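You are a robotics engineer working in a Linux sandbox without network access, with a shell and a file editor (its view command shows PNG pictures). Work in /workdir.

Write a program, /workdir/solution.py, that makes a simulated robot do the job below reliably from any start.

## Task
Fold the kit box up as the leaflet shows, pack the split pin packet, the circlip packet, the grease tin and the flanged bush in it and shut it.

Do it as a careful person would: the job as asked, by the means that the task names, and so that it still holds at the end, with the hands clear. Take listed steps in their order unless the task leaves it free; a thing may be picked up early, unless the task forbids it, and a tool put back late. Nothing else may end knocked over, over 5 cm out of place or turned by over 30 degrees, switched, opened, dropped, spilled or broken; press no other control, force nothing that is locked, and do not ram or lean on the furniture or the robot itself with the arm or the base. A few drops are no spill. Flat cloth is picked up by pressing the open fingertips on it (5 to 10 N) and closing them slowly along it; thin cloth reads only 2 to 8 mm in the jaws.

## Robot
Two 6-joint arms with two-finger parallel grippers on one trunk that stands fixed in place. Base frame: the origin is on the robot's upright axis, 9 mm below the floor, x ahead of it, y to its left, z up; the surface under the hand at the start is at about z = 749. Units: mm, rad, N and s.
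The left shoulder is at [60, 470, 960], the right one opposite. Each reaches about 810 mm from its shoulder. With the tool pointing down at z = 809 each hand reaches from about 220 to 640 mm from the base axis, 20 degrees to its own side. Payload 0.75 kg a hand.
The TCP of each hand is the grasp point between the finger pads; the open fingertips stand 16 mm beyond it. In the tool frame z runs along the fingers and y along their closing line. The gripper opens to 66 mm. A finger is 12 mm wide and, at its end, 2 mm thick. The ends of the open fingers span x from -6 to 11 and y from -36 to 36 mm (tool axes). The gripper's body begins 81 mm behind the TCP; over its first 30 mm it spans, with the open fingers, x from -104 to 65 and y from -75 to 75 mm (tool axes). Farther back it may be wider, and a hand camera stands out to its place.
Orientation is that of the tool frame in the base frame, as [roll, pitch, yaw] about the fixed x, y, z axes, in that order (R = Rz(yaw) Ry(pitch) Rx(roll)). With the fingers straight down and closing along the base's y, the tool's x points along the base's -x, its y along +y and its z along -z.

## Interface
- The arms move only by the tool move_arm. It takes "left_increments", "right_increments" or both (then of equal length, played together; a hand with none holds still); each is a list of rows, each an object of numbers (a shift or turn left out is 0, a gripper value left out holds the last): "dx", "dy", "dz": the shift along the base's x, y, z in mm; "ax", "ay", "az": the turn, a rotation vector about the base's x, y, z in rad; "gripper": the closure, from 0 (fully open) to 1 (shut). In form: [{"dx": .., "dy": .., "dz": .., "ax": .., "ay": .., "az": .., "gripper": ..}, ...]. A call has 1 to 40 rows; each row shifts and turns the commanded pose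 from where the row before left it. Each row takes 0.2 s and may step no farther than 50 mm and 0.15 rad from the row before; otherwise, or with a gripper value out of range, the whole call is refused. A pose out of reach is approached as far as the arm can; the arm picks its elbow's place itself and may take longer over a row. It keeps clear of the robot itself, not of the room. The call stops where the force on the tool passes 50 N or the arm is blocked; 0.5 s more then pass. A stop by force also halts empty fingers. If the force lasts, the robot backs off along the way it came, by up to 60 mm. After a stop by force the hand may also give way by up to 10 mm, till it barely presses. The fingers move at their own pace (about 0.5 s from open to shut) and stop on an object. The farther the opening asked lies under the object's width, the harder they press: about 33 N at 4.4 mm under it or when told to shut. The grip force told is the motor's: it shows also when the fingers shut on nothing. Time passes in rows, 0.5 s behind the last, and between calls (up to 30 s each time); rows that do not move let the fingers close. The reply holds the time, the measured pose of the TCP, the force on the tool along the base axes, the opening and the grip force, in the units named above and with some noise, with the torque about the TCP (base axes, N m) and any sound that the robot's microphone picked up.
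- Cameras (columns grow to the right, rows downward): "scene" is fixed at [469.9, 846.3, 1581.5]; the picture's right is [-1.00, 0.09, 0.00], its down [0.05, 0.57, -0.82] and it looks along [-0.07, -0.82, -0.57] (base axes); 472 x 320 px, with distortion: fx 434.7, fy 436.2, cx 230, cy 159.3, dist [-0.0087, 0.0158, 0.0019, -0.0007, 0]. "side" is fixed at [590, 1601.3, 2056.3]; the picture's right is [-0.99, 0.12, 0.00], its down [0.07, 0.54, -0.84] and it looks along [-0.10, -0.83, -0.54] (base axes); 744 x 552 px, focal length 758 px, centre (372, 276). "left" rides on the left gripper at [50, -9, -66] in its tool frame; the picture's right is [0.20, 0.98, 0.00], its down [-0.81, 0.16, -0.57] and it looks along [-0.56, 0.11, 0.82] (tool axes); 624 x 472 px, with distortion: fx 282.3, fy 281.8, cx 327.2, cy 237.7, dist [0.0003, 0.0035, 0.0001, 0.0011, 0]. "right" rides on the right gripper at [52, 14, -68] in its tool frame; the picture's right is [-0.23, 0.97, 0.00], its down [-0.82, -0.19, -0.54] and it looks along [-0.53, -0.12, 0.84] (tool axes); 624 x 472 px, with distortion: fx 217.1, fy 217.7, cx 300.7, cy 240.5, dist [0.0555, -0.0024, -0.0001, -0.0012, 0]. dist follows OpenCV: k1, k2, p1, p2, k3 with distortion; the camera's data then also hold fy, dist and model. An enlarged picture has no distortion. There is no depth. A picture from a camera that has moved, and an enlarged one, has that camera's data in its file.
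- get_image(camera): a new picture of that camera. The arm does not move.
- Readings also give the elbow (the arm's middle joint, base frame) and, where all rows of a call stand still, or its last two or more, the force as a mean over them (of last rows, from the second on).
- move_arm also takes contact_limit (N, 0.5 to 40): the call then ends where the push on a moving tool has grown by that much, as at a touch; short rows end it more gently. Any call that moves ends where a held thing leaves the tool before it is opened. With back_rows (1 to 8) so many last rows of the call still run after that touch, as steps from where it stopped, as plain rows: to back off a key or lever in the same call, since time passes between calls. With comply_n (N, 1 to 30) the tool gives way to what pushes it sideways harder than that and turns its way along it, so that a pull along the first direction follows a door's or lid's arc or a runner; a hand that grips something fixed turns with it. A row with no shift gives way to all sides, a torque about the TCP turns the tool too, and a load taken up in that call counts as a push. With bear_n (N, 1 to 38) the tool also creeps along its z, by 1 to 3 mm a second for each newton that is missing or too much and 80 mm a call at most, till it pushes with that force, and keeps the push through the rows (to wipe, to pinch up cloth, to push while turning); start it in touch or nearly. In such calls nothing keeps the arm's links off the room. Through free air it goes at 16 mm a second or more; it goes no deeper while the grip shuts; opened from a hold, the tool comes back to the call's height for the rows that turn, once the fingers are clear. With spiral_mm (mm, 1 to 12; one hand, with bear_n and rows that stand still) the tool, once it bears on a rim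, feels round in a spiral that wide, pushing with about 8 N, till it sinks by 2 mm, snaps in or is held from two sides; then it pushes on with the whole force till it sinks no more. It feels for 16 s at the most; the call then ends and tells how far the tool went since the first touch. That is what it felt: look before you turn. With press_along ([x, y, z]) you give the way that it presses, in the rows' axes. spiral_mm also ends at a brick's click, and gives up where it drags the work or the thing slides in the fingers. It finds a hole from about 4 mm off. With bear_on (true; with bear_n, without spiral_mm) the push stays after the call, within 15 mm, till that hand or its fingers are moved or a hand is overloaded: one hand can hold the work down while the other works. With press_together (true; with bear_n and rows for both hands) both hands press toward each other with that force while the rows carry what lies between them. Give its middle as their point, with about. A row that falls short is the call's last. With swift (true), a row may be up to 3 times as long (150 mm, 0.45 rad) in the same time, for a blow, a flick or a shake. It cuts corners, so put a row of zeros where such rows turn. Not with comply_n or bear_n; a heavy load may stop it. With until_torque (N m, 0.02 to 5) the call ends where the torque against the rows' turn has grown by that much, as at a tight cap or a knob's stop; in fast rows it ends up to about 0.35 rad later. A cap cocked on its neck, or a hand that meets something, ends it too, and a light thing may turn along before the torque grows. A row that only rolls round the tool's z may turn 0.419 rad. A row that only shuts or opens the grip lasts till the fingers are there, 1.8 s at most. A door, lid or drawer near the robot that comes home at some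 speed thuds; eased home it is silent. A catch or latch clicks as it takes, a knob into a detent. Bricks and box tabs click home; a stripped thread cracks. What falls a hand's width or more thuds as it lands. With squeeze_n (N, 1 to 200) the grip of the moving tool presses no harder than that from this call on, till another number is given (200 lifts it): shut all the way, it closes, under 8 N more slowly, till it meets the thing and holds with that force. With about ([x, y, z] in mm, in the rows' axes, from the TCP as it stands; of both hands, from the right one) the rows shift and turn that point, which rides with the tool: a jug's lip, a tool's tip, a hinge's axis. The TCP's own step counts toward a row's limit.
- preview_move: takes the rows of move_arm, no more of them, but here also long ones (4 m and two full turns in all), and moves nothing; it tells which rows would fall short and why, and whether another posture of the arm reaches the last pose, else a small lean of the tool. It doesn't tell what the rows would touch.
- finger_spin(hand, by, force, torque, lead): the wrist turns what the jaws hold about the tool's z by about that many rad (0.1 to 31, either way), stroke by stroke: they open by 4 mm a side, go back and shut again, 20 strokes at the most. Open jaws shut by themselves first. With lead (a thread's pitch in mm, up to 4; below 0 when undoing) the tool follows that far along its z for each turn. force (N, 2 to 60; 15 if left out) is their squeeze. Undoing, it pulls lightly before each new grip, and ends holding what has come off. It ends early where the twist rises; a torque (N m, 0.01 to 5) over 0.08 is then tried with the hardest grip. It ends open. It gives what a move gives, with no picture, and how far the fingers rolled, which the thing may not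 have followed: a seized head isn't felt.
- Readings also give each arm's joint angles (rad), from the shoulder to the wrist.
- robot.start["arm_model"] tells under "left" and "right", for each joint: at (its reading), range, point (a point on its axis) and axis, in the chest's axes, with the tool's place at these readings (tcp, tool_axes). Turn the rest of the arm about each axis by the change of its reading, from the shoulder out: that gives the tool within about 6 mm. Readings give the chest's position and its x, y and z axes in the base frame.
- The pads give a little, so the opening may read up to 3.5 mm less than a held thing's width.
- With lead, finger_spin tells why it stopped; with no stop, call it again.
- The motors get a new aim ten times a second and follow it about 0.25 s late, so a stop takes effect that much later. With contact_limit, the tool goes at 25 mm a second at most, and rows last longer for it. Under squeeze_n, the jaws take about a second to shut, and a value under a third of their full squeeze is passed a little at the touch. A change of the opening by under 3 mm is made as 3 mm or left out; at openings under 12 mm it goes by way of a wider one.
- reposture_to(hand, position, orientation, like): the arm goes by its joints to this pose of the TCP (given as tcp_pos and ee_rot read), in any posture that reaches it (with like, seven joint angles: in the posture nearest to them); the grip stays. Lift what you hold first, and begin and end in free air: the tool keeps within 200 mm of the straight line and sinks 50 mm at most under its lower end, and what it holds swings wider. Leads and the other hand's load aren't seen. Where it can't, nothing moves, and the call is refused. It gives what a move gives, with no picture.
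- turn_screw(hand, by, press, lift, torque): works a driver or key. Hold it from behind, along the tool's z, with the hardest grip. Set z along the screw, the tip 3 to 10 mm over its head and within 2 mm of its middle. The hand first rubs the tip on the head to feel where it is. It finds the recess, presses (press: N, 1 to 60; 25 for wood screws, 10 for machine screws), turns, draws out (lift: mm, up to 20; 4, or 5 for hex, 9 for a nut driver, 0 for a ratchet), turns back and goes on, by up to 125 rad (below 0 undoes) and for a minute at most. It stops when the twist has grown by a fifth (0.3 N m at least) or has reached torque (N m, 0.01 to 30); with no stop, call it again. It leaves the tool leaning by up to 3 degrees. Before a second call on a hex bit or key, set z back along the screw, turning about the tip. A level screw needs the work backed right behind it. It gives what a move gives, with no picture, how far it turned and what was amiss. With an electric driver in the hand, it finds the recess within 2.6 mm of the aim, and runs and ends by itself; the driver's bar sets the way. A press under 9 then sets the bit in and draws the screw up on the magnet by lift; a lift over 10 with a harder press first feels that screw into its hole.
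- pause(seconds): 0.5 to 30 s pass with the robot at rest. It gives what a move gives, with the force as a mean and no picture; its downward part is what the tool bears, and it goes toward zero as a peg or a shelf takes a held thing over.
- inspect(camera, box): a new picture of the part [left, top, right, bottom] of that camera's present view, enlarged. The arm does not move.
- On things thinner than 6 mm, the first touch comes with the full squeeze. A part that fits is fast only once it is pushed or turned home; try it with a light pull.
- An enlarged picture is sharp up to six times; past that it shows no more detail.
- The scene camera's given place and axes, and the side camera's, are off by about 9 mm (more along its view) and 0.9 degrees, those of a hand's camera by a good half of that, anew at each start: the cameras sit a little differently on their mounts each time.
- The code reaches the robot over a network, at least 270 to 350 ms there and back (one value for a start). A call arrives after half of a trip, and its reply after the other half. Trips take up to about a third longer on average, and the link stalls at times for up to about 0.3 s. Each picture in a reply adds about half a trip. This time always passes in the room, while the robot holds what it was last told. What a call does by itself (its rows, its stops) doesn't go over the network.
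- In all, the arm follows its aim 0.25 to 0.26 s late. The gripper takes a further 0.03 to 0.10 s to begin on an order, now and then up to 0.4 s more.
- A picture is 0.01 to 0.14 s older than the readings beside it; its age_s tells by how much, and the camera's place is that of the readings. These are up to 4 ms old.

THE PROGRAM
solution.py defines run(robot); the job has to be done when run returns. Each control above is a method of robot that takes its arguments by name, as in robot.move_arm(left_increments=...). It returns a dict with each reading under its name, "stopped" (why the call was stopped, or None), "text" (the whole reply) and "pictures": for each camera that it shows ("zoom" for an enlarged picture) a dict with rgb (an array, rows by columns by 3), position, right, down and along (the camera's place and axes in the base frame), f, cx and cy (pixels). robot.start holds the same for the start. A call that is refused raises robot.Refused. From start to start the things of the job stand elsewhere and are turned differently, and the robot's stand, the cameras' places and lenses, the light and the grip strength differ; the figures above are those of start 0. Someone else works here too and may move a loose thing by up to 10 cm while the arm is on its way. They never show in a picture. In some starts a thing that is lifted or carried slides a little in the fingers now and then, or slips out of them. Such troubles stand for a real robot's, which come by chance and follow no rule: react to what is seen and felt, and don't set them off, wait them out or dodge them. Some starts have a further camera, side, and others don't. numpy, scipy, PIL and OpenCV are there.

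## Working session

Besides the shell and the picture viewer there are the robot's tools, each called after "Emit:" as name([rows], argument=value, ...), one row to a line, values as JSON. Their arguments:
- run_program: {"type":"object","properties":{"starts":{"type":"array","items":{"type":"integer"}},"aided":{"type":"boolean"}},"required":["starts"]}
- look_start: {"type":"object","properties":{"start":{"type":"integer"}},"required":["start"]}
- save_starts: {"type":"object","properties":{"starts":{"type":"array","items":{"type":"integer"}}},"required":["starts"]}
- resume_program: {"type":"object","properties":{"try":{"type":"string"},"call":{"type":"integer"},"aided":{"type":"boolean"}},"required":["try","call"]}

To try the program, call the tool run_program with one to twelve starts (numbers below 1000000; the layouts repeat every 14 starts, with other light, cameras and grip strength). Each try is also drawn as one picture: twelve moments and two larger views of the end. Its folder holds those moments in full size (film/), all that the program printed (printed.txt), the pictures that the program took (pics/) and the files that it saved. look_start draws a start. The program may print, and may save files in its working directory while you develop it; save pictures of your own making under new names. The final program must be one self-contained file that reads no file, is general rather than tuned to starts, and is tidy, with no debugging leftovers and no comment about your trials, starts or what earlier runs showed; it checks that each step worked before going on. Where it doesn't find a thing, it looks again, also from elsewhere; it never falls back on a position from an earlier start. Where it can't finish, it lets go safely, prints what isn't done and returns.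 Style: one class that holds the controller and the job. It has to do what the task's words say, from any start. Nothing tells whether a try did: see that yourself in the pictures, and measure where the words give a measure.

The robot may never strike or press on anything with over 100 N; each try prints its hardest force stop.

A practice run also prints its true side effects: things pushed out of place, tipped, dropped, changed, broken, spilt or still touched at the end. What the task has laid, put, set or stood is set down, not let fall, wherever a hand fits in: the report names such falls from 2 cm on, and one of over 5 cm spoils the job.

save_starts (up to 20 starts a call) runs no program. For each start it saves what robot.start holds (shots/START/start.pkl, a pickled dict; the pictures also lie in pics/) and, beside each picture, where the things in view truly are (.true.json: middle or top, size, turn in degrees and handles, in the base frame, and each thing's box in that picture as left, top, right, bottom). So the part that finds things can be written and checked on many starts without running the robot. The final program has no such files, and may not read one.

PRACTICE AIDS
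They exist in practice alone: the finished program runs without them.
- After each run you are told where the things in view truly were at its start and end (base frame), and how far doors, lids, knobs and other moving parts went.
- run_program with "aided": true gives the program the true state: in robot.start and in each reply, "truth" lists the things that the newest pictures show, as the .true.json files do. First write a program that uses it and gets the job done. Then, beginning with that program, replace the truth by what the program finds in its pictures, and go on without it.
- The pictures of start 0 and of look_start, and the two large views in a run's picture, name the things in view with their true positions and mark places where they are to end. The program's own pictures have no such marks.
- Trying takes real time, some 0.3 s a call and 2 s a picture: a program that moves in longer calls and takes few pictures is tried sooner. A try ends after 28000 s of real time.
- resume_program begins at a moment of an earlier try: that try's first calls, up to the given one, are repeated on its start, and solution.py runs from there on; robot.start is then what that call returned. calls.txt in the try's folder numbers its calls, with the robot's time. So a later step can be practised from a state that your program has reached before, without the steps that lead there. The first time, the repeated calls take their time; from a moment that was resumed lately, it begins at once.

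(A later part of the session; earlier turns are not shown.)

```bash
cd /workdir; cat dev/job.py | sed -n 1,520p
```

```text
from see import *

# The job.
RIGHT, LEFT = 'right', 'left'
FRONT = ('front', 'top', 'inner')
NOTHING = np.zeros((0, 3))
AMPLE = 18                                             # more room than this counts for no more
HOOK = 44                                              # the opening with which the hook's way is planned
FRONT_EARS = {('front ear', 1): 90, ('front ear', -1): 90}
BACK_EARS = {('back ear', 1): 90, ('back ear', -1): 90}
PINCHED = {'front': 90, 'top': 68, 'inner': 111, **FRONT_EARS}
LOCKED = {'front': 90, 'top': 86, 'inner': 94, ('side', 1): 89, ('side', -1): 89, **FRONT_EARS}
# Ways to catch a flat edge, for pads that grip better or worse: lean, squeeze, share of the push, pull.
KNACKS = (-2.3, 10, 1.08, 4), (-2.1, 8, 1.35, 7), (-2.8, 14, 1.35, 7), (-1.9, 6, 1.2, 5)
SLOTS = (0, 32), (0, -23), (-54, 5), (54, 5)           # places in the box: two round parts, two packets
INSIDE = 'box', 'heap'
Step = collections.namedtuple('Step', 'title action wishes done')


def ray(angle):
    return np.array([np.cos(rad(angle)), 0, np.sin(rad(angle))])


def held(point, lean=0, flip=1, slant=0):
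    """Fingertips at a point, closing along x, leaning toward x and slanting toward y (degrees)."""
    return pose(ry(rad(lean)) @ rx(rad(-slant)) @ np.c_[flip * EY, flip * EX, -EZ], point)


def raised(tip, height):
    return pose(place=(0, 0, height)) @ tip


def backed(tip, way):
    return tip @ pose(place=(0, 0, -way))


def ranked(*choices):
    """All combinations of the choices, each a dict of value and cost, the cheapest first."""
    return sorted(((sum(c[v] for c, v in zip(choices, values)), values) for values in itertools.product(*choices)),
                  key=lambda entry: entry[0])


def costs(values, rate=0, best=0):
    return {value: rate * abs(value - best) if rate else 0 for value in values}


FLIPS, ALONG_SIDE = costs((1, -1)), costs((-45, -20, 0, 20, 45), .05)


class Job(See):
    things = NOTHING                        # points on the tray and the leaflet
    spare = AMPLE                           # the least room that the planned moves leave
    attempt = 0                             # how often the present step has been begun before
    squared = ()                            # the sides that have been set upright
    taken = None                            # the part last grasped

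    # ------------------------------------------------------------------ room

    def crease(self, name, along=0, fold=None):
        """A frame on a crease: x runs out over the flat panel, z stands on its parent's inner face."""
        parent, point, axis, _ = PANELS[name]
        out = np.cross(EZ, axis)
        return (self.box @ self.frames({**self.fold, **(fold or {})})[parent]
                @ pose(np.c_[out, -axis, EZ], np.r_[point, CARD / 2] + along * np.abs(axis)))

    def pointing(self, hand, place, lean, swivel, roll):
        """The tool's axes when it leans toward its own shoulder, or `swivel` degrees off that way."""
        bearing = np.arctan2(*(self.shoulder[hand] - place)[1::-1]) + rad(swivel)
        return rz(bearing) @ ry(rad(lean)) @ rz(rad(roll - swivel)) @ rx(np.pi)

    def arm_cloud(self, hand, q=None, width=None):
        """Points on a hand and its forearm."""
        _, points, tool = self.chain(hand, (self.goal[hand] if q is None else q) + self.zero[hand])
        finger = FINGER + (self.width[hand] if width is None else width) / 2 * EY
        return np.concatenate([put(tool, np.r_[SHELL, finger, finger * [1, -1, 1]]),
                               *(spot + BALL for spot in np.linspace(points[2], points[3], 8))])

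    def card_cloud(self, without=(), fold=None):
        """Points on the panels that stand off the bench."""
        frames = self.frames({**self.fold, **(fold or {})})
        cloud = np.concatenate([
            put(frames[name], lattice([*zip(np.min(panel[3], 0), np.max(panel[3], 0)), (1.5, 1.5)], 12))
            for name, panel in PANELS.items() if name not in without])
        return put(self.box, cloud[cloud[:, 2] > 9])

    def room(self, hand, q, width, rigid, card):
        """What an arm's posture has to spare, in about mm: to its limits, the platform, the bench, things and card."""
        rooms = [60 * min(*(q - LOW), *(HIGH - q)) - 2, 60 * (q[4] - .15)]
        if min(rooms) > -1:
            _, points, tool = self.chain(hand, q + self.zero[hand])
            finger = FINGER + width / 2 * EY
            shell = put(tool, np.concatenate([SHELL, finger, finger * [1, -1, 1]]))
            height = shell[:, 2] - self.box[2, 3]
            rooms += [np.maximum(shell[:, 0] - 185, shell[:, 2] - 845).min(),
                      2 * (height[:len(SHELL)].min() - 3), 10 * (height.min() + 4)]
        least = min(min(rooms), 4 * min(rooms))
        for cloud, margin in ((rigid, 8), (card, -3)):
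            if len(cloud) and least > -4:
                way = unit(points[3] - points[2])
                along = np.clip((cloud - points[2]) @ way, 0, FOREARM)
                gap = norm(cloud - points[2] - along[:, None] * way, axis=1).min() - 34
                local = (cloud - tool[:3, 3]) @ tool[:3, :3]
                local = local[(np.abs(local - (-19, 0, -105)) < (115, 105, 150)).all(1)]
                if len(local):
                    outside = np.maximum(BLOCKS[:, None, :, 0] - local, local - BLOCKS[:, None, :, 1])
                    local[:, 1] = np.abs(local[:, 1]) - width / 2
                    gap = min(gap, (norm(np.maximum(outside, 0), axis=2) + np.minimum(outside.max(2), 0)).min(),
                              (local @ FINGER_FACES[:, :3].T + FINGER_FACES[:, 3]).max(1).min())
                least = min(least, gap - margin)
        return least

    def mind_platform(self, folds):
        """The card's points on its way through these folds, which must stay clear of the robot's platform."""
        sweep = np.concatenate([self.card_cloud(fold=fold) for fold in folds])
        gap = sweep[:, 0].min() - PLATFORM[:, 0].max() + 6
        if gap < -4:
            raise RuntimeError('the card would meet the platform')
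        self.spare = min(self.spare, gap)
        return sweep

    def check_grip(self, hand, low, high):
        if not self.dry and not low < self.now[hand + '_gripper_width'] < high:
            raise RuntimeError(f'the {hand} hand has no hold')

    def postures(self, hand, tips, q=None):
        for tip in tips:
            q = self.joints_for(hand, tip, q)
            yield q

    def choose(self, hand, path, options, width=OPEN, rigid=None, card=(), need=-4):
        """The option whose path has the most room for its cost; `rigid` may hold a cloud for each of its poses."""
        rigid = self.arm_cloud(OTHER[hand]) if rigid is None else rigid
        clouds = [np.r_[self.things, cloud] for cloud in (rigid if isinstance(rigid, list) else [rigid])]
        if self.attempt:
            extras = np.random.default_rng(self.attempt).uniform(0, 2, len(options))
            options = sorted(((cost + extra, option) for (cost, option), extra in zip(options, extras)),
                             key=lambda entry: entry[0])
        best, found = -np.inf, None
        for cost, option in options:
            least = AMPLE
            if least - cost <= best:
                break
            for q, cloud in zip(self.postures(hand, path(*option)), itertools.cycle(clouds)):
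                least = min(least, self.room(hand, q, width, cloud, card))
                if least <= max(best + cost, need):
                    break
            else:
                best, found, tightest = least - cost, option, least
        if found is None:
            raise RuntimeError(f'the {hand} hand has no room')
        self.note('choose', hand[0], found, round(tightest))
        self.spare = min(self.spare, tightest)
        return found

    def reach(self, hand, tip, width, height=40):
        """Goes up, across and down to a fingertip pose, clear of everything."""
        rigid, card = np.r_[self.things, self.arm_cloud(OTHER[hand])], self.card_cloud()
        here, last = self.wanted(hand), self.joints_for(hand, tip, None)
        best, tips, rigid = -np.inf, None, np.r_[rigid, card]
        for cost, (level, detour) in ranked(costs((70, 100, 140, 190, 250), .017), costs((0, .5, 1), 4)):
            if 12 - cost <= best:
                break
            level += self.box[2, 3]
            up, over = raised(here, max(level - here[2, 3], 0)), raised(tip, max(level - tip[2, 3], height))
            a = np.clip(self.joints_for(hand, up, self.goal[hand]), LOW + .04, HIGH - .04)
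            b = self.joints_for(hand, over, last)
            shares = np.linspace(0, 1, 13)[:, None]
            across = a + shares * (b - a) + 4 * detour * shares * (1 - shares) * (self.rest[hand] - (a + b) / 2)
            least = min(12, *(self.room(hand, q, OPEN, rigid, ()) for q in across))
            if least > -5 and least - cost > best:
                best, tips = least - cost, [self.tip_at(hand, q) for q in across]
        if tips is None:
            raise RuntimeError(f'the {hand} hand has no free way')
        self.move(hand, *tips, speed=170, push=(0, 0, 0), width=(self.width[hand], width))
        self.move(hand, tip, speed=70)
        self.settle(hand)

    def away(self, hand):
        self.reach(hand, self.tip_at(hand, self.rest[hand]), self.width[hand], 0)

    def lift(self, hand, height=60):
        self.move(hand, raised(self.wanted(hand), 4), speed=20, push=(0, 0, 0), free=False)
        self.withdraw(hand, raised(self.wanted(hand), height))

    def swept(self, hand, tips, width):
        return np.concatenate([self.arm_cloud(hand, q, width) for q in self.postures(hand, tips)])

    def stand(self, hand, spots, width, rigid=None, card=None):
        """Where the fingertips can stand on the flat card: level if open, and not so flat that they dig in."""
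        def path(spot, lean, swivel, roll):
            place = put(self.box, (*spot, CARD))
            axes = self.pointing(hand, place, lean, swivel, roll + swivel)
            tip = pose(axes, place + (5 * abs(axes[2, 0]) + 2 * abs(axes[2, 1])) * EZ)
            return [tip, raised(tip, 35), raised(tip, 70)]
        options = ranked(spots, costs((0, 15, 25, 35, 45, 55), .1), costs(range(-90, 91, 30), .02),
                         costs((0, 180) if width else (-135, -90, -45, 0, 45, 90, 135), .01))
        options = [(cost, way) for cost, way in options if np.tan(rad(way[1])) * abs(np.sin(rad(way[3]))) < .72]
        return path(*self.choose(hand, path, options, width, rigid, self.card_cloud() if card is None else card))[0]

    def press(self, hand, tip, width, force=14):
        self.reach(hand, raised(tip, 6), width)
        self.move(hand, tip, speed=15, push=(0, 0, -force))
        self.ease(hand)

    def ease(self, hand, most=33):
        """Lessens a hand's push so that its reading stays well under the force stop."""
        if not self.dry and self.now[hand + '_force'][2] > most + 2:
            self.move(hand, push=self.push[hand] * most / self.now[hand + '_force'][2])

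    def shift(self, target):
        """Drags the flat blank to a new place under the open fingertips."""
        spots = {(x, y): norm((x, y - 40)) / 20 for x in (-40, 0, 40) for y in (0, 40, 95, 150)}
        tip = self.stand(RIGHT, spots, OPEN)
        end = target @ inv(self.box) @ tip
        self.press(RIGHT, tip, OPEN)
        way = unit(end[:3, 3] - tip[:3, 3])
        self.move(RIGHT, push=4 * way - 14 * EZ)
        self.move(RIGHT, end, speed=30)
        self.tell('dragged', RIGHT)
        self.move(RIGHT, pose(place=(self.tip(RIGHT) - end)[:3, 3] * [1, 1, 0]) @ end, speed=30, push=-14 * EZ)
        self.lift(RIGHT)
        self.look(place=target)

    # ------------------------------------------------------------------ flat panels

    def span(self, name, foot, lean, width, flip, along, slant):
        """One fingertip stands on a panel's parent; the other lies farther out, raised by the lean."""
        low = CARD / 2 + 5 * abs(np.sin(rad(slant))) * np.cos(rad(lean)) + 2 * np.sin(rad(max(lean, 0)))
        return self.crease(name, along) @ held(np.array([foot, 0, low]) + width / 2 * ray(lean), -lean, flip, slant)

    def catch(self, name, length, foot, way):
        """Stands astride a flat panel and takes its edge off the bench; the inner finger has to bear on the card."""
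        lean, squeeze, weight, pull = KNACKS[self.attempt % len(KNACKS)]
        downs = [self.span(name, foot, share * lean, length - foot, *way) for share in (1, .74, .48)]
        self.squeeze = 200
        self.reach(RIGHT, raised(downs[0], 5), OPEN)
        for down in downs:
            if self.pressing(RIGHT):
                self.move(RIGHT, raised(down, 6), speed=20, push=(0, 0, 0), free=False)
                self.move(RIGHT, width=OPEN, free=False)
            self.move(RIGHT, down, speed=10, push=-12 * EZ)
            self.tell('down', RIGHT)
            self.move(RIGHT, width=length - foot - 2)
            self.move(RIGHT, push=-np.clip(42 - self.now['right_force'][2], 12, 24) * EZ)
            self.tell('caught', RIGHT)
            if self.dry or self.now['right_grasp_force'] > 1.5:
                break
        self.ease(RIGHT, 30)
        push, self.squeeze = weight * self.push[RIGHT] - pull * self.crease(name)[:3, 0], squeeze
        self.move(RIGHT, self.span(name, foot, 2, length - foot, *way), speed=4, push=push, width=length)
        self.tell('raised', RIGHT)
        return push

    def prise(self, name, length, alongs, top=36):
        """Raises a flat panel by its edge: one finger stands on its parent, the other draws the edge in."""
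        foot = length - 58

        def path(*way):
            return [self.span(name, foot, lean, 58 + foot * lean / 90, *way) for lean in np.linspace(0, top, 6)]
        way = self.choose(RIGHT, path, ranked(FLIPS, alongs, costs(range(-20, 21, 10), .2)),
                          card=self.card_cloud([name]))
        tips, push, raised_by = path(*way), self.catch(name, length, foot, way), 0
        for part, squeeze, most in ((tips[1:3], 14, 40), (tips[3:4], 14, 30), (tips[4:], 8, 26)):
            self.squeeze = min(self.squeeze, squeeze)
            self.move(RIGHT, *part, speed=12, push=push * min(1, most / norm(push)), width=length)
            self.tell('prised', RIGHT)
            raised_by += 7.7 * (self.dry or self.now['right_grasp_force'] > 2.5)
        back = [self.span(name, foot, lean, OPEN - 2, *way) for lean in (*np.linspace(top, 20, 4), 0)]
        self.move(RIGHT, push=-8 * EZ)
        self.move(RIGHT, tips[-1], back[0], speed=7, width=(length - foot / 2, OPEN), push=-3 * EZ)
        self.move(RIGHT, *back[1:-1], speed=30)
        self.move(RIGHT, raised(back[-2], 8), speed=20, push=(0, 0, 0))
        self.move(RIGHT, raised(back[-1], 50))
        self.look({name: raised_by})

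    def undercut(self, name, length, alongs):
        """Raises a panel too slippery to prise: its edge rides up one finger, then the other presses its parent."""
        stages = ((8, -.8, 5, 0, 8), (0, -.8, 5, 0, 8), (0, 10, 3, 0, 8), (0, 10, 3, 22, 8), (-3, 30, 24, 22, 0),
                  (-17, 15, 3, 0, 0), (-20, 1.5, 0, 0, 0), (-14, 6, 0, 0, 0), (6, 12, 0, 0, 0))

        def path(flip, along, side):
            return [self.crease(name, along) @ pose(rz(-side * rad(twist)), (length + x, 0, z))
                    @ held(-OPEN / 2 * ray(-lean), lean, flip, side * slant)
                    for x, z, lean, slant, twist in stages]
        tips = path(*self.choose(RIGHT, path, ranked(FLIPS, alongs, FLIPS), card=self.card_cloud([name])))
        inward = -self.crease(name)[:3, 0]
        self.press(RIGHT, tips[0], OPEN, 3)
        self.move(RIGHT, tips[1], speed=10, push=8 * inward - 4 * EZ)
        self.move(RIGHT, *tips[2:5], speed=25, push=np.outer((8, 8, 5.5), inward))
        self.tell('undercut', RIGHT)
        self.move(RIGHT, *tips[5:7], speed=25, push=3 * inward - np.outer((3, 12), EZ))
        self.tell('undercut', RIGHT)
        self.move(RIGHT, *tips[7:], speed=20, push=np.zeros((2, 3)), free=False)
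        self.lift(RIGHT)
        self.look({name: 23})

    def bend(self, name, length, final, alongs, then=()):
        """Takes a half raised panel by its faces and turns it about its crease."""
        angle = self.fold[name]
        depth = min(17, length * np.sin(rad(angle)) - 3)

        def closing(now, flip, along, slant, lean):
            skew = rad(90 - now - lean)
            width = depth * np.tan(skew) + CARD / np.cos(skew)
            point = length * ray(now) - depth * ray(90 - lean) - (width / 2 - 1) * ray(-lean)
            return self.crease(name, along) @ held(point, lean, flip, slant), width

        def turning(fold, flip, along, slant):
            grip = held((length - depth) * ray(fold[name]), 90 - fold[name], flip, slant)
            return self.crease(name, along, fold) @ grip

        def path(*way):
            folds = [{name: now} for now in np.linspace(90 - way[3], final, 7)] + list(then)
            return [closing(angle, *way)[0]] + [turning(fold, *way[:3]) for fold in folds]
        options = ranked(FLIPS, alongs, costs(range(-30, 31, 10), .2), costs((10, 5, 0), .2, 10))
        moving = [key for key, panel in PANELS.items() if name in (key, panel[0])]
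        way = self.choose(RIGHT, path, options, 20, card=self.card_cloud(moving))
        tips, widths = zip(*[closing(now, *way) for now in np.linspace(angle, 90 - way[3], 6)])
        self.squeeze = 30
        self.reach(RIGHT, tips[0], min(widths[0] + 20, OPEN))
        self.move(RIGHT, width=0, free=False)
        self.move(RIGHT, *tips[:2], speed=8, free=False)
        self.move(RIGHT, *tips[2:], speed=15, free=False)
        self.tell('pinched', RIGHT)
        self.check_grip(RIGHT, .9, 9)
        self.move(RIGHT, *path(*way)[2:8], speed=20, free=False)
        self.tell('bent', RIGHT)
        return way[:3], length - depth

    def let_back(self, name, way, radius):
        """Holds a bent panel while its crease sets, and follows it as it springs back."""
        flip, along, slant = way
        tips = [self.crease(name, along) @ held(radius * ray(now), 90 - now, flip, slant)
                for now in np.linspace(132, 78, 5)]
        self.wait(4)
        self.move(RIGHT, *tips, speed=25, free=False)
        self.move(RIGHT, width=30, free=False)
        self.withdraw(RIGHT, backed(self.wanted(RIGHT), 45))
        self.look({name: 78})

    def overfold(self, name, alongs, foot, stages, seconds):
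        """One finger stands on a panel's parent, the other bends the panel so far that it springs back square."""
        widths = [width for _, width in stages]

        def path(*way):
            return [self.span(name, foot, *stage, *way) for stage in stages]
        tips = path(*self.choose(RIGHT, path, ranked(FLIPS, alongs, costs(range(-20, 21, 10), .2)), 20,
                                 card=self.card_cloud([name])))
        self.squeeze = 200
        self.press(RIGHT, tips[0], OPEN, 16)
        self.tell('stood', RIGHT)
        self.move(RIGHT, *tips, speed=10, width=widths)
        self.wait(seconds)
        self.tell('flat', RIGHT)
        self.move(RIGHT, *tips[::-1], speed=20, width=widths[::-1], push=-8 * EZ)
        self.lift(RIGHT, 70)

    def raise_side(self, name):
        self.mind_platform([{name: 25}, {name: 138}])
        self.clear(LEFT)
        if self.fold[name] < (19.5 if self.attempt else 15):
            self.prise(name, 49.2, ALONG_SIDE)
        if 15 <= self.fold[name] <= 67:
            self.let_back(name, *self.bend(name, 49.2, 138, ALONG_SIDE))

    def square_side(self, name):
        """Sets a raised side upright; its ears give way outward meanwhile."""
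        self.mind_platform([{name: 90}, {name: 138}])
        self.clear(LEFT)
        self.overfold(name, ALONG_SIDE, -40, ((16, OPEN), (29, 55), (35, 43), (36, 32), (35, 24), (26, 21)), 4)
        self.squared = {*self.squared, name}
        self.look({name: 88, ('front ear', name[1]): -15, ('back ear', name[1]): -15})

    # ------------------------------------------------------------------ one hand holds, one pushes

    def pressing(self, hand):
        return self.push[hand][2] < -5

    def clear(self, hand):
        """Takes a hand off the card and to its rest."""
        if self.pressing(hand):
            self.lift(hand)
        if np.abs(self.goal[hand] - self.rest[hand]).max() > .05:
            self.away(hand)

    def pair(self, hand, path, options, width, rigid, card, partner):
        """A way for one hand, and what `partner` chooses for the other beside it."""
        spare, plans = self.spare, []
        while len(plans) < 6 and all(plan[0] < 8 for plan in plans):
            self.spare, way = AMPLE, None
            try:
                way = self.choose(hand, path, options, width, rigid, card)
                other = partner([self.arm_cloud(hand, q, width) for q in self.postures(hand, path(*way))])
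                plans.append((self.spare, way, other))
            except RuntimeError:
                plans += [(-np.inf, None, None)] * (2 if way else 6)
            options = [option for option in options if option[1] != way]
        least, way, other = max(plans, key=lambda plan: plan[0])
        self.spare = min(spare, least)
        if way is None:
            raise RuntimeError('the hands have no room')
        return way, other

    def team_up(self, hand, path, options, width, spots, moving, folds, stance=0, later=NOTHING):
        """Chooses a way for one hand, and sets the other on the card where it is out of that way."""
        holder, card = OTHER[hand], self.card_cloud(moving)
        sweep = self.mind_platform(folds)
        if self.pressing(holder) and self.room(holder, self.goal[holder], stance, (), sweep) > 0:
            with contextlib.suppress(RuntimeError):
                return self.choose(hand, path, options, width, None, card, 5)
        way, stand = self.pair(hand, path, options, width, later, card,
                               lambda clouds: self.stand(holder, spots, stance, np.concatenate(clouds), sweep))
        self.clear(hand)
        if self.pressing(holder):
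            self.lift(holder)
        self.press(holder, stand, stance, 25 if stance else 14)
        return way

    def fold_ear(self, name):
        """The left hand holds the blank down while the right turns an ear in."""
        side, start = ('side', name[1]), max(self.fold[name], self.fold[name] / 3)
        folds = [{name: angle, side: np.interp(angle, (0, 90), (min(self.fold[side] + 6, 88), 87))}
                 for angle in np.linspace(start, 138, 9)]

        def path(flip, radius, slant):
            tips = [self.crease(name, 4 * name[1], fold) @ pose(ry(-rad(fold[name]))) for fold in folds]
            up = np.sign(tips[0][2, 1])
            grip = pose(rz(up * rad(slant)) @ np.c_[flip * up * EX, flip * EZ, -up * EY], radius * EX)
            tips = [tip @ grip for tip in tips]
            return [raised(tips[0], 50)] + tips + [raised(tips[5], 50)]
        corner = self.crease(name)[:3, 3]
        spots = {(x, y): max(0, 220 - norm(put(self.box, (x, y, 0)) - corner)) / 40
                 for x in (-80, -40, 0, 40, 80) for y in (-160, -100, -40, 30)}
        options = ranked(FLIPS, costs((40, 32), .3, 40), costs((0, 10, 20, 30), .12))
        tips = path(*self.team_up(RIGHT, path, options, 20, spots, [name, side], folds[::2]))[1:-1]
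        self.squeeze = 30
        self.reach(RIGHT, tips[0], 40 - min(start, 0))
        self.move(RIGHT, width=0, free=False)
        self.check_grip(RIGHT, .9, 9)
        self.move(RIGHT, *tips[1:], speed=35, free=False)
        self.tell('ear', RIGHT)
        self.wait(4)
        self.move(RIGHT, *tips[-2:4:-1], speed=35, free=False)
        self.move(RIGHT, width=30, free=False)
        self.withdraw(RIGHT, raised(self.wanted(RIGHT), 50))
        self.look({name: 80})

    def follow(self, tip):
        """Takes the box to have slid back or forth as far as the right hand stands off this pose."""
        self.box = self.box @ pose(place=EY * (self.box[:3, 1] @ (self.tip(RIGHT) - tip)[:3, 3]))

    def start_front(self):
        """Creases the front wall's top first: the right hand prises the edge up, the left sweeps it over."""
        points = 49.2 * EX + [(95, 0, 50), (59, 0, 9), (40, 0, 7), (31, 0, 20), (22, 0, 33), 41 * ray(64), 42 * ray(74)]

        def sweep(along, lean, slant, twist):
            return [self.crease('front', along) @ pose(rz(rad(twist)), point) @ held(-15 * ray(-lean), lean, 1, slant)
                    for point in points]

        def hold(*way):
            return [self.span('top', -6, lean, width, *way)
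                    for lean, width in ((0, 60), (10, 59.4), (19, 58.8), (21, OPEN), (36, OPEN))]

        def partner(clouds):
            options = ranked(costs((-85, -60), .05, -85), costs((30, 40, 45, 50, 55), .2, 40),
                             costs(range(-40, 21, 10), .1), costs(range(-45, 16, 15), .1))
            rigid = [np.concatenate(clouds[::2]), *[np.r_[clouds[2], clouds[4]]] * 2, *clouds[4:] * 4]
            return self.choose(LEFT, sweep, options, 30, rigid, card)
        card = self.card_cloud(FRONT)
        self.mind_platform([{'top': 25, 'inner': 10}])
        options = ranked(FLIPS, costs((0, 25), .08, 25), costs(range(-10, 21, 10), .15))
        right, left = self.pair(RIGHT, hold, options, OPEN, NOTHING, card, partner)
        self.clear(RIGHT)
        if self.pressing(LEFT):
            self.lift(LEFT)
        self.reach(LEFT, sweep(*left)[0], 30, 0)
        if self.fold['top'] > 15:
            self.press(RIGHT, hold(*right)[4], OPEN, 16)
            self.move(LEFT, sweep(*left)[1], speed=40, free=False)
        else:
            push = self.catch('top', 54.1, -6, right)
            self.squeeze = min(self.squeeze, 11)
            self.move(RIGHT, *hold(*right)[1:3], speed=15, push=push, width=54)
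            self.tell('prised', RIGHT)
            if not self.dry and self.now['right_grasp_force'] < 2.5 and self.fold['top'] + self.fold['inner'] < 10:
                raise RuntimeError('the edge did not come up')
            self.follow(hold(*right)[2])
            self.move(LEFT, *sweep(*left)[1:3], speed=40, free=False)
            self.tell('under', LEFT, RIGHT)
            self.move(RIGHT, push=push / 2)
            self.move(RIGHT, *hold(*right)[2:4], speed=7, width=(57, OPEN), push=push / 2 * EZ)
            self.move(RIGHT, hold(*right)[4], speed=30)
        self.move(RIGHT, push=-19 * EZ - self.box[:3, 1])
        self.ease(RIGHT, 28)
        self.tell('leaned', LEFT, RIGHT)
        self.follow(hold(*right)[4])
        tips = sweep(*left)
        self.move(LEFT, tips[2], speed=40, free=False)
        self.move(LEFT, *tips[3:], speed=20,
                  push=[6 * self.crease('front')[:3, :3] @ ray(a) for a in (105, 120, 132, 142)])
        self.tell('top', LEFT, RIGHT)
        self.move(LEFT, *tips[-2:2:-1], raised(tips[1], 12), tips[0], speed=40, push=(0, 0, 0), free=False)
        self.move(RIGHT, push=-3 * EZ)
        self.move(RIGHT, hold(*right)[3], speed=30)
        self.lift(RIGHT)
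        self.look({'top': 33, 'inner': 2})

    def push_front(self):
        """The left hand's lower finger raises the front wall and bears on it; the right hand holds the floor."""
        start = front, top, inner = [self.fold[name] for name in FRONT]
        if front < 20:
            first, last, forces = (6, 20, 5), (74, 20, 5), (0, 2, 4, 4, 4, 4)
            approach = 36 * ray(14)
        else:
            first, last, forces = (6, 2, 0), (88, 6, 1), (0, 1, 1, 2, 2, 3)
            approach = max(38 * ray(front + top + inner)[0] + 14, 20) * EX
        rising = np.linspace(np.add(first, start), np.add(last, (0, top, inner)), 5)
        stages = np.array([start, *rising, (86, 80, inner + 5)])
        stages[:, 1] = np.minimum(stages[:, 1], np.maximum(167 - inner - stages[:, 0], top))
        points = [49.2 * ray(a) + 7 * ray(b) + (14 if inner < 40 else 3) * ray(c) - 2 * ray(c + 90)
```

```bash
cd /workdir; sed -n 520,705p dev/job.py; cat tmp/drv_res.py; cat runs/119_start307/full.txt | head -120
```

```text
        points = [49.2 * ray(a) + 7 * ray(b) + (14 if inner < 40 else 3) * ray(c) - 2 * ray(c + 90)
                  for a, b, c in stages.cumsum(1)]
        points.insert(0, points[0] + approach)

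        def path(along, first, more, slant, twist):
            leans = np.interp([point[0] for point in points], (-25, 70), (first + more, first))
            tips = [self.crease('front', along) @ pose(rz(rad(twist)), point)
                    @ held(-OPEN / 2 * ray(-lean), lean, 1, slant)
                    for point, lean in zip(points, leans)]
            return [raised(tips[0], 50), *tips]
        options = ranked(costs((-85, -60), .1, -85), costs(range(30, 56, 5), .2, 40), costs((0, 10, 20), .1),
                         costs(range(-30, 21, 10), .1), costs((0, -15, -30), .1))
        options = [option for option in options if sum(option[1][1:3]) <= 60 and sum(option[1][3:]) >= -45]
        spots = {(x, y): abs(x + 20) / 40 + y / 5 for x in (-50, -20, 20, 50) for y in (10, 25, 40)}
        hook = self.hooking(self.swept(LEFT, path(-85, 45, 10, -10, -30)[-1:], OPEN))
        folds = [dict(zip(FRONT, stage)) for stage in stages[::2]]
        later = [NOTHING] * len(points) + [self.swept(RIGHT, hook[:6:2], HOOK)]
        way = self.team_up(LEFT, path, options, OPEN, spots, FRONT, folds, OPEN, later)
        self.move(RIGHT, push=self.push[RIGHT] * EZ - 2.5 * self.box[:3, 1])
        self.look()
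        tips = path(*way)[1:]
        self.reach(LEFT, tips[0], OPEN)
        pushes = [force * self.crease('front')[:3, :3] @ ray(angle + 135) for force, angle in zip(forces, stages[:, 0])]
        self.move(LEFT, tips[1], speed=25, free=False)
        self.play({LEFT: self.track(LEFT, tips[2:4], 25, pushes[1:3]),
                   RIGHT: self.track(RIGHT, [self.wanted(RIGHT)], 25, self.push[RIGHT] - forces[2] * self.box[:3, 1])})
        self.tell('front', LEFT, RIGHT)
        self.move(LEFT, *tips[4:], speed=30, push=pushes[3:] + [2 * self.box[:3, 1] - 6 * EZ])
        self.tell('front', LEFT, RIGHT)
        self.move(LEFT, pose(place=-self.box[:3, 1]) @ self.tip(LEFT), speed=10, push=self.box[:3, 1] - 9 * EZ)
        self.tell('front', LEFT, RIGHT)
        if not 42 < (self.tip(LEFT) - self.box)[2, 3] - OPEN / 2 * abs(self.tip(LEFT)[2, 1]) < 72:
            raise RuntimeError('the finger is not on the front wall')
        self.lift(RIGHT)
        self.look({'front': 89, 'top': (stages[-1, 1] + top + 25) / 2, 'inner': inner + 3})
        self.tell('front', LEFT)
        if self.fold['front'] < 68:
            raise RuntimeError('the front wall is not up')

    def leaning(self, spots, overhang, skew, least=40):
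        """The ways in which the back of the left hand's shut fingers can lie on a wall's top edge."""
        def path(spot, lean, swivel, roll):
            place = put(self.box, spot)
            axes = self.pointing(LEFT, place, lean, swivel, roll + swivel)
            ahead = unit(axes[:, 2] * [1, 1, 0])
            tip = pose(axes, place + overhang * ahead + (2 - overhang * np.tan(rad(67.4 - lean))) * EZ)
            return [tip, raised(tip, 40)]
        options = []
        for cost, option in ranked(spots, costs(range(least, 66, 5), .2, 43), costs(range(-60, 61, 10), .05),
                                   costs((90, -90))):
            inward = -np.sign(option[0][0]) * EX if abs(option[0][0]) > 95 else EY
            square = unit(path(*option)[0][:2, 2]) @ (self.box[:3, :3] @ inward)[:2]
            if square > np.cos(rad(skew)):
                options.append((cost + 5 * (1 - square), option))
        return path, sorted(options)

    def lean_on(self, *where):
        path, options = self.leaning(*where)
        return path(*self.choose(LEFT, path, options, 0))[0]

    def hooking(self, rigid=None):
        """The right hand's way over the front wall: the inner finger rolls it over, the outer one keeps it upright."""
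        stages = ((-26, 82, 8, 56), (-36, 65, 8, 56), (-39, 49, 8, 56), (-41, 45, 6, 40), (-36, 28, -4, 38),
                  (-33, 9.5, -11, 36), (-5, 13, -11, 0), (-7, 12, -1, 0), (-10, 7.5, -11, 0), (-9, 15, 5, 0))

        def path(flip, along, slant, twist):
            return [self.crease('front', along) @ pose(rz(rad(twist)))
                    @ held((x, 0, z) + width / 2 * ray(-lean), lean, flip, slant)
                    for x, z, lean, width in stages]
        options = ranked(FLIPS, costs((40, 55, 70), .1, 55), costs((-10, 0, 10, 20), .2), costs((0, 8, -8), .4))
        options = [option for option in options if option[1][1] + option[1][2] <= 80]
        return path(*self.choose(RIGHT, path, options, HOOK, rigid))

    def hook(self, tips):
        """The right hand rolls the inner wall down; if the ears are in its way, the left lets the front wall back."""
        self.squeeze = 200
        self.reach(RIGHT, self.box @ tips[0], 56, 20)
        for _ in range(4):
            self.move(RIGHT, *self.box @ tips[1:3], speed=20, push=np.outer((4, 6), -EZ))
            self.tell('hook', RIGHT, LEFT)
            if (self.tip(RIGHT) - self.wanted(RIGHT))[2, 3] < 5:
                break
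            self.move(RIGHT, self.box @ tips[0], speed=30, push=(0, 0, 0), free=False)
            self.move(LEFT, pose(place=2 * EZ - 5 * self.box[:3, 1]) @ self.wanted(LEFT), speed=10)
            self.tell('eased', LEFT)
        for force in (2, 4, 6):
            self.move(RIGHT, self.wanted(RIGHT), self.box @ tips[3], speed=10, push=force * self.box[:3, 1] - 8 * EZ,
                      width=(self.width[RIGHT], 40))
            self.tell('hook', RIGHT)
            self.look({'front': 89, 'top': 82, 'inner': 20, **FRONT_EARS})
            short = (tips[3] - inv(self.box) @ self.tip(RIGHT))[1, 3]
            print('  short', round(short, 1))  # dev
            if short < 6 + force:
                break
        if short > 20:
            raise RuntimeError('the front wall does not come upright')
        self.move(RIGHT, self.wanted(RIGHT), *self.box @ tips[4:6], speed=15,
                  push=np.outer((8, 8, 3), -EZ) + self.box[:3, 1], width=(40, 36, 36))
        self.tell('hook', RIGHT)
        self.move(LEFT, raised(self.tip(LEFT), 8), speed=8, push=(0, 0, 0), free=False)
        self.withdraw(LEFT, backed(raised(self.wanted(LEFT), 10), 50))

    def pinch(self, tips, anew):
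        """Shuts the right hand on the doubled wall; tabs that stick on the floor are eased by a low grip and a lift."""
        shut, upright, low, high = self.box @ tips
        self.squeeze = 200
        for count in range(7):
            if count or anew:
                self.move(RIGHT, low, speed=20, push=-2 * EZ, width=self.now['right_gripper_width'] + 7)
                self.tell('low', RIGHT)
                self.move(RIGHT, width=0)
                self.tell('low', RIGHT)
                self.move(RIGHT, high, speed=12, push=(0, 0, 0), free=False)
                self.tell('high', RIGHT)
            else:
                self.move(RIGHT, shut, speed=20, width=0, push=-EZ)
                self.tell('hook', RIGHT)
            self.move(RIGHT, upright, speed=20, push=-EZ)
            self.tell('hook', RIGHT)
            if self.dry or self.now['right_gripper_width'] < 10:
                break
        self.check_grip(RIGHT, 7, 18)
        pivot, angle = tips[1][:3, 3], np.arctan(tips[1][0, 1] / tips[1][1, 1])
        self.look(PINCHED, self.box @ pose(rz(-angle), pivot) @ pose(place=-pivot))

    def press_ridge(self, planned):
        """The left hand presses the pinched wall's tabs home; for want of room the right draws the box back first."""
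        for share in (.5, 1, None):
            try:
                tip = self.lean_on({(x, -63.5, 54): abs(x + 55) / 10 for x in (-70, -55)}, 15, 50)
                break
            except RuntimeError:
                if share is None:
                    raise
                target = blend(self.box, planned, share)
                self.move(RIGHT, target @ inv(self.box) @ self.wanted(RIGHT), speed=30)
                self.look(PINCHED, target)
        self.squeeze = 6
        self.move(RIGHT)
        self.press(LEFT, tip, 0, 12)
        for force in (20, 26, 32):
            self.tell('ridge', LEFT, RIGHT)
            if not self.clicked:
                self.move(RIGHT, push=(14 - force) * EZ)
                self.move(LEFT, tip, push=-force * EZ)
        self.move(RIGHT, width=14, push=(0, 0, 0), free=False)
        self.move(LEFT, push=-22 * EZ)
        self.tell('ridge', LEFT, RIGHT)

    def fold_front(self):
        """Raises the front wall, rolls its inner wall over the ears and locks it."""
        planned, standing, self.clicked = self.box, self.fold['front'] > 80, self.dry
        if not standing:
            self.push_front()
        tips = inv(self.box) @ self.hooking()
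        if standing:
            self.reach(RIGHT, self.box @ tips[5], 36)
        else:
            self.hook(tips)
        self.lock(tips[6:], planned, standing)

    def lock(self, tips, planned, anew):
        """Pinches and presses the doubled wall till its tabs click into the floor."""
        for count in range(3):
            self.pinch(tips, anew or count)
            self.press_ridge(planned)
            if self.clicked:
                break
            self.lift(LEFT)
        else:
            raise RuntimeError('the tabs did not click')
        self.move(RIGHT, width=30, free=False)
        self.withdraw(RIGHT, backed(self.wanted(RIGHT), 60))
        self.lift(LEFT)
        self.fold.update(back=0, lid=0)
        self.look(LOCKED)
        self.check_lock()

    def check_lock(self):
        if self.clicked and self.fold['front'] > 78:
            self.fold.update(LOCKED)
            self.fast = {*self.fast, *LOCKED}

    def handles(self):
        """The panels by which the box can be slid: the walls that stand, or else a wing."""
        standing = [name for name in (('side', 1), ('side', -1), 'front', ('wing', 1)) if self.fold[name] > 60]
import sys,os;sys.path[:0]=['/workdir/dev']
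from dbg import *
@guarded
def run(robot):
    s=X.restore(robot,'118_start307','332');s.now=robot.start;s.faults=(RuntimeError,ValueError,robot.Refused)
    s.most=3;s.last=10;s.told={}
    for h in HANDS: s.resume(h);s.width[h]=s.now[h+'_gripper_width']
    for h in HANDS: s.move(h,raised(s.wanted(h),5));s.settle(h)
    s.glance();B,F=s.fine_box(s.T);print(F);s.box=s.off@B;s.fold.update(job.PINCHED)
    s.review();s.go()
import job
{'inner': 71.3, ('back ear', 1): 78.9, ('side', 1): 87.8, 'top': 40.0, ('back ear', -1): 79.2, ('front ear', 1): 85.6, ('side', -1): 88.2, 'front': 51.9, 'back': -0.0, ('front ear', -1): 86.0}
[349] look 0.64 BAD inner 81/71 BAD top 34/40: box[-2 -1 0] y-0 t0 Lbe=79 Lfe=86 Ls=88 Rbe=79 Rfe=86 Rs=88 front=52 inner=71 top=40
   choose r (0, 0) 18
[362] review: box[-1 0 0] y0 t0
STEP 9 lock the front wall t=1052 call 362
  short 0.0
  short 0.0
   choose r (-1, 55, 0, 0) 18
   choose l (-85, 35, 0, -20, -15) 8
   choose r ((20, 25), 0, -60, 0) 18
[372] look 0.51: box[1 0 0] y-0 t0
[379] front: box[1 0 0] y-0 t0 | l [-80.2 -56.2 74.4] e[-2.2 5.2 0.5] F[-4 -3 1] w66 g0 | r [24.2 23.6 2.4] e[ 2.2 -1.5 -0.6] F[ 3 0 31] w66 g0
[380] front: box[1 0 0] y-0 t0 front=58 inner=75 top=42 | l [-87.9 -28.8 71.9] e[-9.9 12.4 -3.9] F[5 2 3] w66 g0 | r [24.2 23.6 2.4] e[ 2.2 -1.5 -0.6] F[ 2 1 32] w66 g0
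[381] front: box[1 0 0] y-0 t0 | l [-90.3 -28.3 70. ] e[-2.3 1.5 -1.9] F[4 0 8] w65 g0 | r [24.2 23.6 2.4] e[ 2.3 -1.5 -0.6] F[ 2 1 32] w66 g0
[387] look 0.56 BAD top 55/42: box[ 0 -1 0] y-0 t0 Rfe=87 inner=77
[387] front: box[ 0 -1 0] y-0 t0 | l [-91.8 -28.8 69.6] e[-2.6 1.5 -2.3] F[3 1 8] w65 g0
lock the front wall: the front wall is not up
[397] look 0.63 BAD inner 80/71 BAD top 31/40: box[0 0 0] y-0 t0 Rfe=86 front=52 inner=71 top=40
   choose r (0, 0) 18
[412] review BAD inner 79/71: box[0 0 0] y-0 t0
STEP 9 lock the front wall t=1154 call 412
  short -0.0
  short -0.0
   move to [ 386. -248.] -115 [5, (28, 6)]
   choose r (('side', 1), 40, -1, 0) 18
[417] carried: box[13 -7 0] y-19 t0 Rfe=84 Rs=86 | r [123.4 -3.4 29.8] e[-1. 1.1 0.3] F[-1 3 -2] w2 g18
[422] look 0.67 BAD Rfe 90/84 BAD inner 78/71: box[0 0 0] y-0 t0
   choose r (1, 70, 0, -8) 15
   choose l (-85, 50, 10, -20, 0) 9
   choose r ((20, 10), 0, -60, 0) 17
[430] look 0.69 BAD Rfe 90/84: box[ 0 -1 0] y-0 t0
[438] front: box[-1 -1 0] y-0 t0 Rfe=86 front=66 | l [-86. -69.3 82.9] e[-1. 0.7 0.6] F[-2 -4 2] w66 g0 | r [19.5 9.5 2.6] e[-0.3 0. -0.4] F[ 1 3 30] w66 g0
[439] front: box[-1 -1 0] y-0 t0 Rfe=90 | l [-88.9 -48.1 83.8] e[-3.9 2.1 -1.4] F[4 2 3] w65 g0 | r [19.6 9.5 2.6] e[-0.3 0. -0.4] F[ 2 3 30] w66 g0
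[440] front: box[-1 -1 0] y-0 t0 Rfe=86 front=62 inner=74 | l [-89.7 -50.9 81.5] e[-0.8 -1.7 -2.3] F[4 3 7] w65 g0 | r [19.5 9.4 2.6] e[-0.3 -0.1 -0.4] F[ 2 3 31] w66 g0
[446] look 0.59: box[0 0 0] y-0 t0 top=42
[446] front: box[0 0 0] y-0 t0 | l [-88.7 -49.5 81.3] e[-1. -1.7 -2.4] F[2 2 4] w65 g0
lock the front wall: the front wall is not up
[456] look 0.30 BAD front 60/52 BAD Lbe 46/79: box[-1 1 7] y-0 t3 Rs=88 front=52 inner=71 top=40
   choose r (0, 0) 18
[472] review BAD Rs 80/88 BAD inner 80/71 BAD top 19/40 BAD front 60/52 BAD Lbe 70/79 BAD Lfe 97/86: box[-2 -1 7] y0 t3
STEP 9 lock the front wall t=1278 call 472
  short 0.0
  short 0.0
   move to [ 386. -260.] -115 [-11, (28, 9)]
   choose r (('side', 1), 0, -1, 0) 17
[477] carried: box[38 18 2] y0 t2 Rfe=80 Rs=79 back=2 inner=69 | r [143.4 19. 28.8] e[-2.3 -0.7 -0.3] F[-3 1 0] w2 g21
[482] look 0.59 BAD Rfe 90/80 BAD inner 89/69 BAD top 19/39 BAD Lbe 70/79 BAD Lfe 97/86: box[0 1 0] y0 t0 back=-0
   move to [ 386. -260.] -115 [-11, (28, 9)]
   choose r (('side', -1), 0, -1, 0) 18
[489] carried: box[0 5 0] y-2 t0 Ls=90 | r [-103. 8.6 30.5] e[-3.1 -2.1 1. ] F[ 3 -3 2] w2 g20
[494] look 0.61 BAD Lfe 97/86 BAD Lbe 70/79 BAD inner 88/69 BAD top 19/39 BAD Rfe 90/80: box[-1 -2 0] y0 t0
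   choose r (-1, 55, 0, 8) 15
   choose l (-85, 40, 10, 0, -30) 11
   choose r ((20, 25), 0, -60, 0) 18
[502] look 0.56 BAD Lbe 71/79 BAD inner 88/69 BAD Rfe 90/80 BAD top 19/39 BAD Lfe 97/86: box[-1 -1 0] y-0 t0
[508] front: box[-1 -1 0] y-0 t0 | l [-76.4 -66.5 78.2] e[-3. 2.9 -1.1] F[-4 -4 2] w66 g0 | r [20.6 25.4 2.3] e[ 0.4 -0.2 -0.7] F[ 2 3 28] w65 g0
[509] front: box[-1 -1 0] y-0 t0 Ls=88 Rfe=96 front=64 | l [-78.8 -48.2 81.3] e[-4.9 2.2 -1.4] F[4 3 4] w65 g0 | r [20.6 25.4 2.3] e[ 0.4 -0.2 -0.7] F[ 2 4 25] w65 g0
[510] front: box[-1 -1 0] y-0 t0 Rfe=92 Rs=87 front=58 inner=75 top=42 | l [-79.5 -51.7 76.8] e[-0.7 -2.5 -4.5] F[4 1 5] w65 g0 | r [20.6 25.4 2.3] e[ 0.4 -0.2 -0.7] F[ 2 4 26] w65 g0
[516] look 0.62 BAD Lfe 97/87 BAD inner 84/76 BAD top 29/43: box[1 0 0] y0 t0
[516] front: box[1 0 0] y0 t0 | l [-78.3 -51.1 76.5] e[-0.9 -2.6 -4.8] F[3 3 5] w65 g0
lock the front wall: the front wall is not up
[526] look 0.59 BAD Lfe 97/86 BAD inner 84/71 BAD top 29/40: box[1 1 0] y0 t0 Rfe=86 front=52 inner=71 top=40
   choose r (0, 0) 18
[539] review BAD Lfe 97/86: box[-1 -1 0] y0 t0
STEP 9 lock the front wall t=1422 call 539
ERROR SystemError('enough') [('run', 10), ('go', 129), ('work', 1415), ('begin', 127)]
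```

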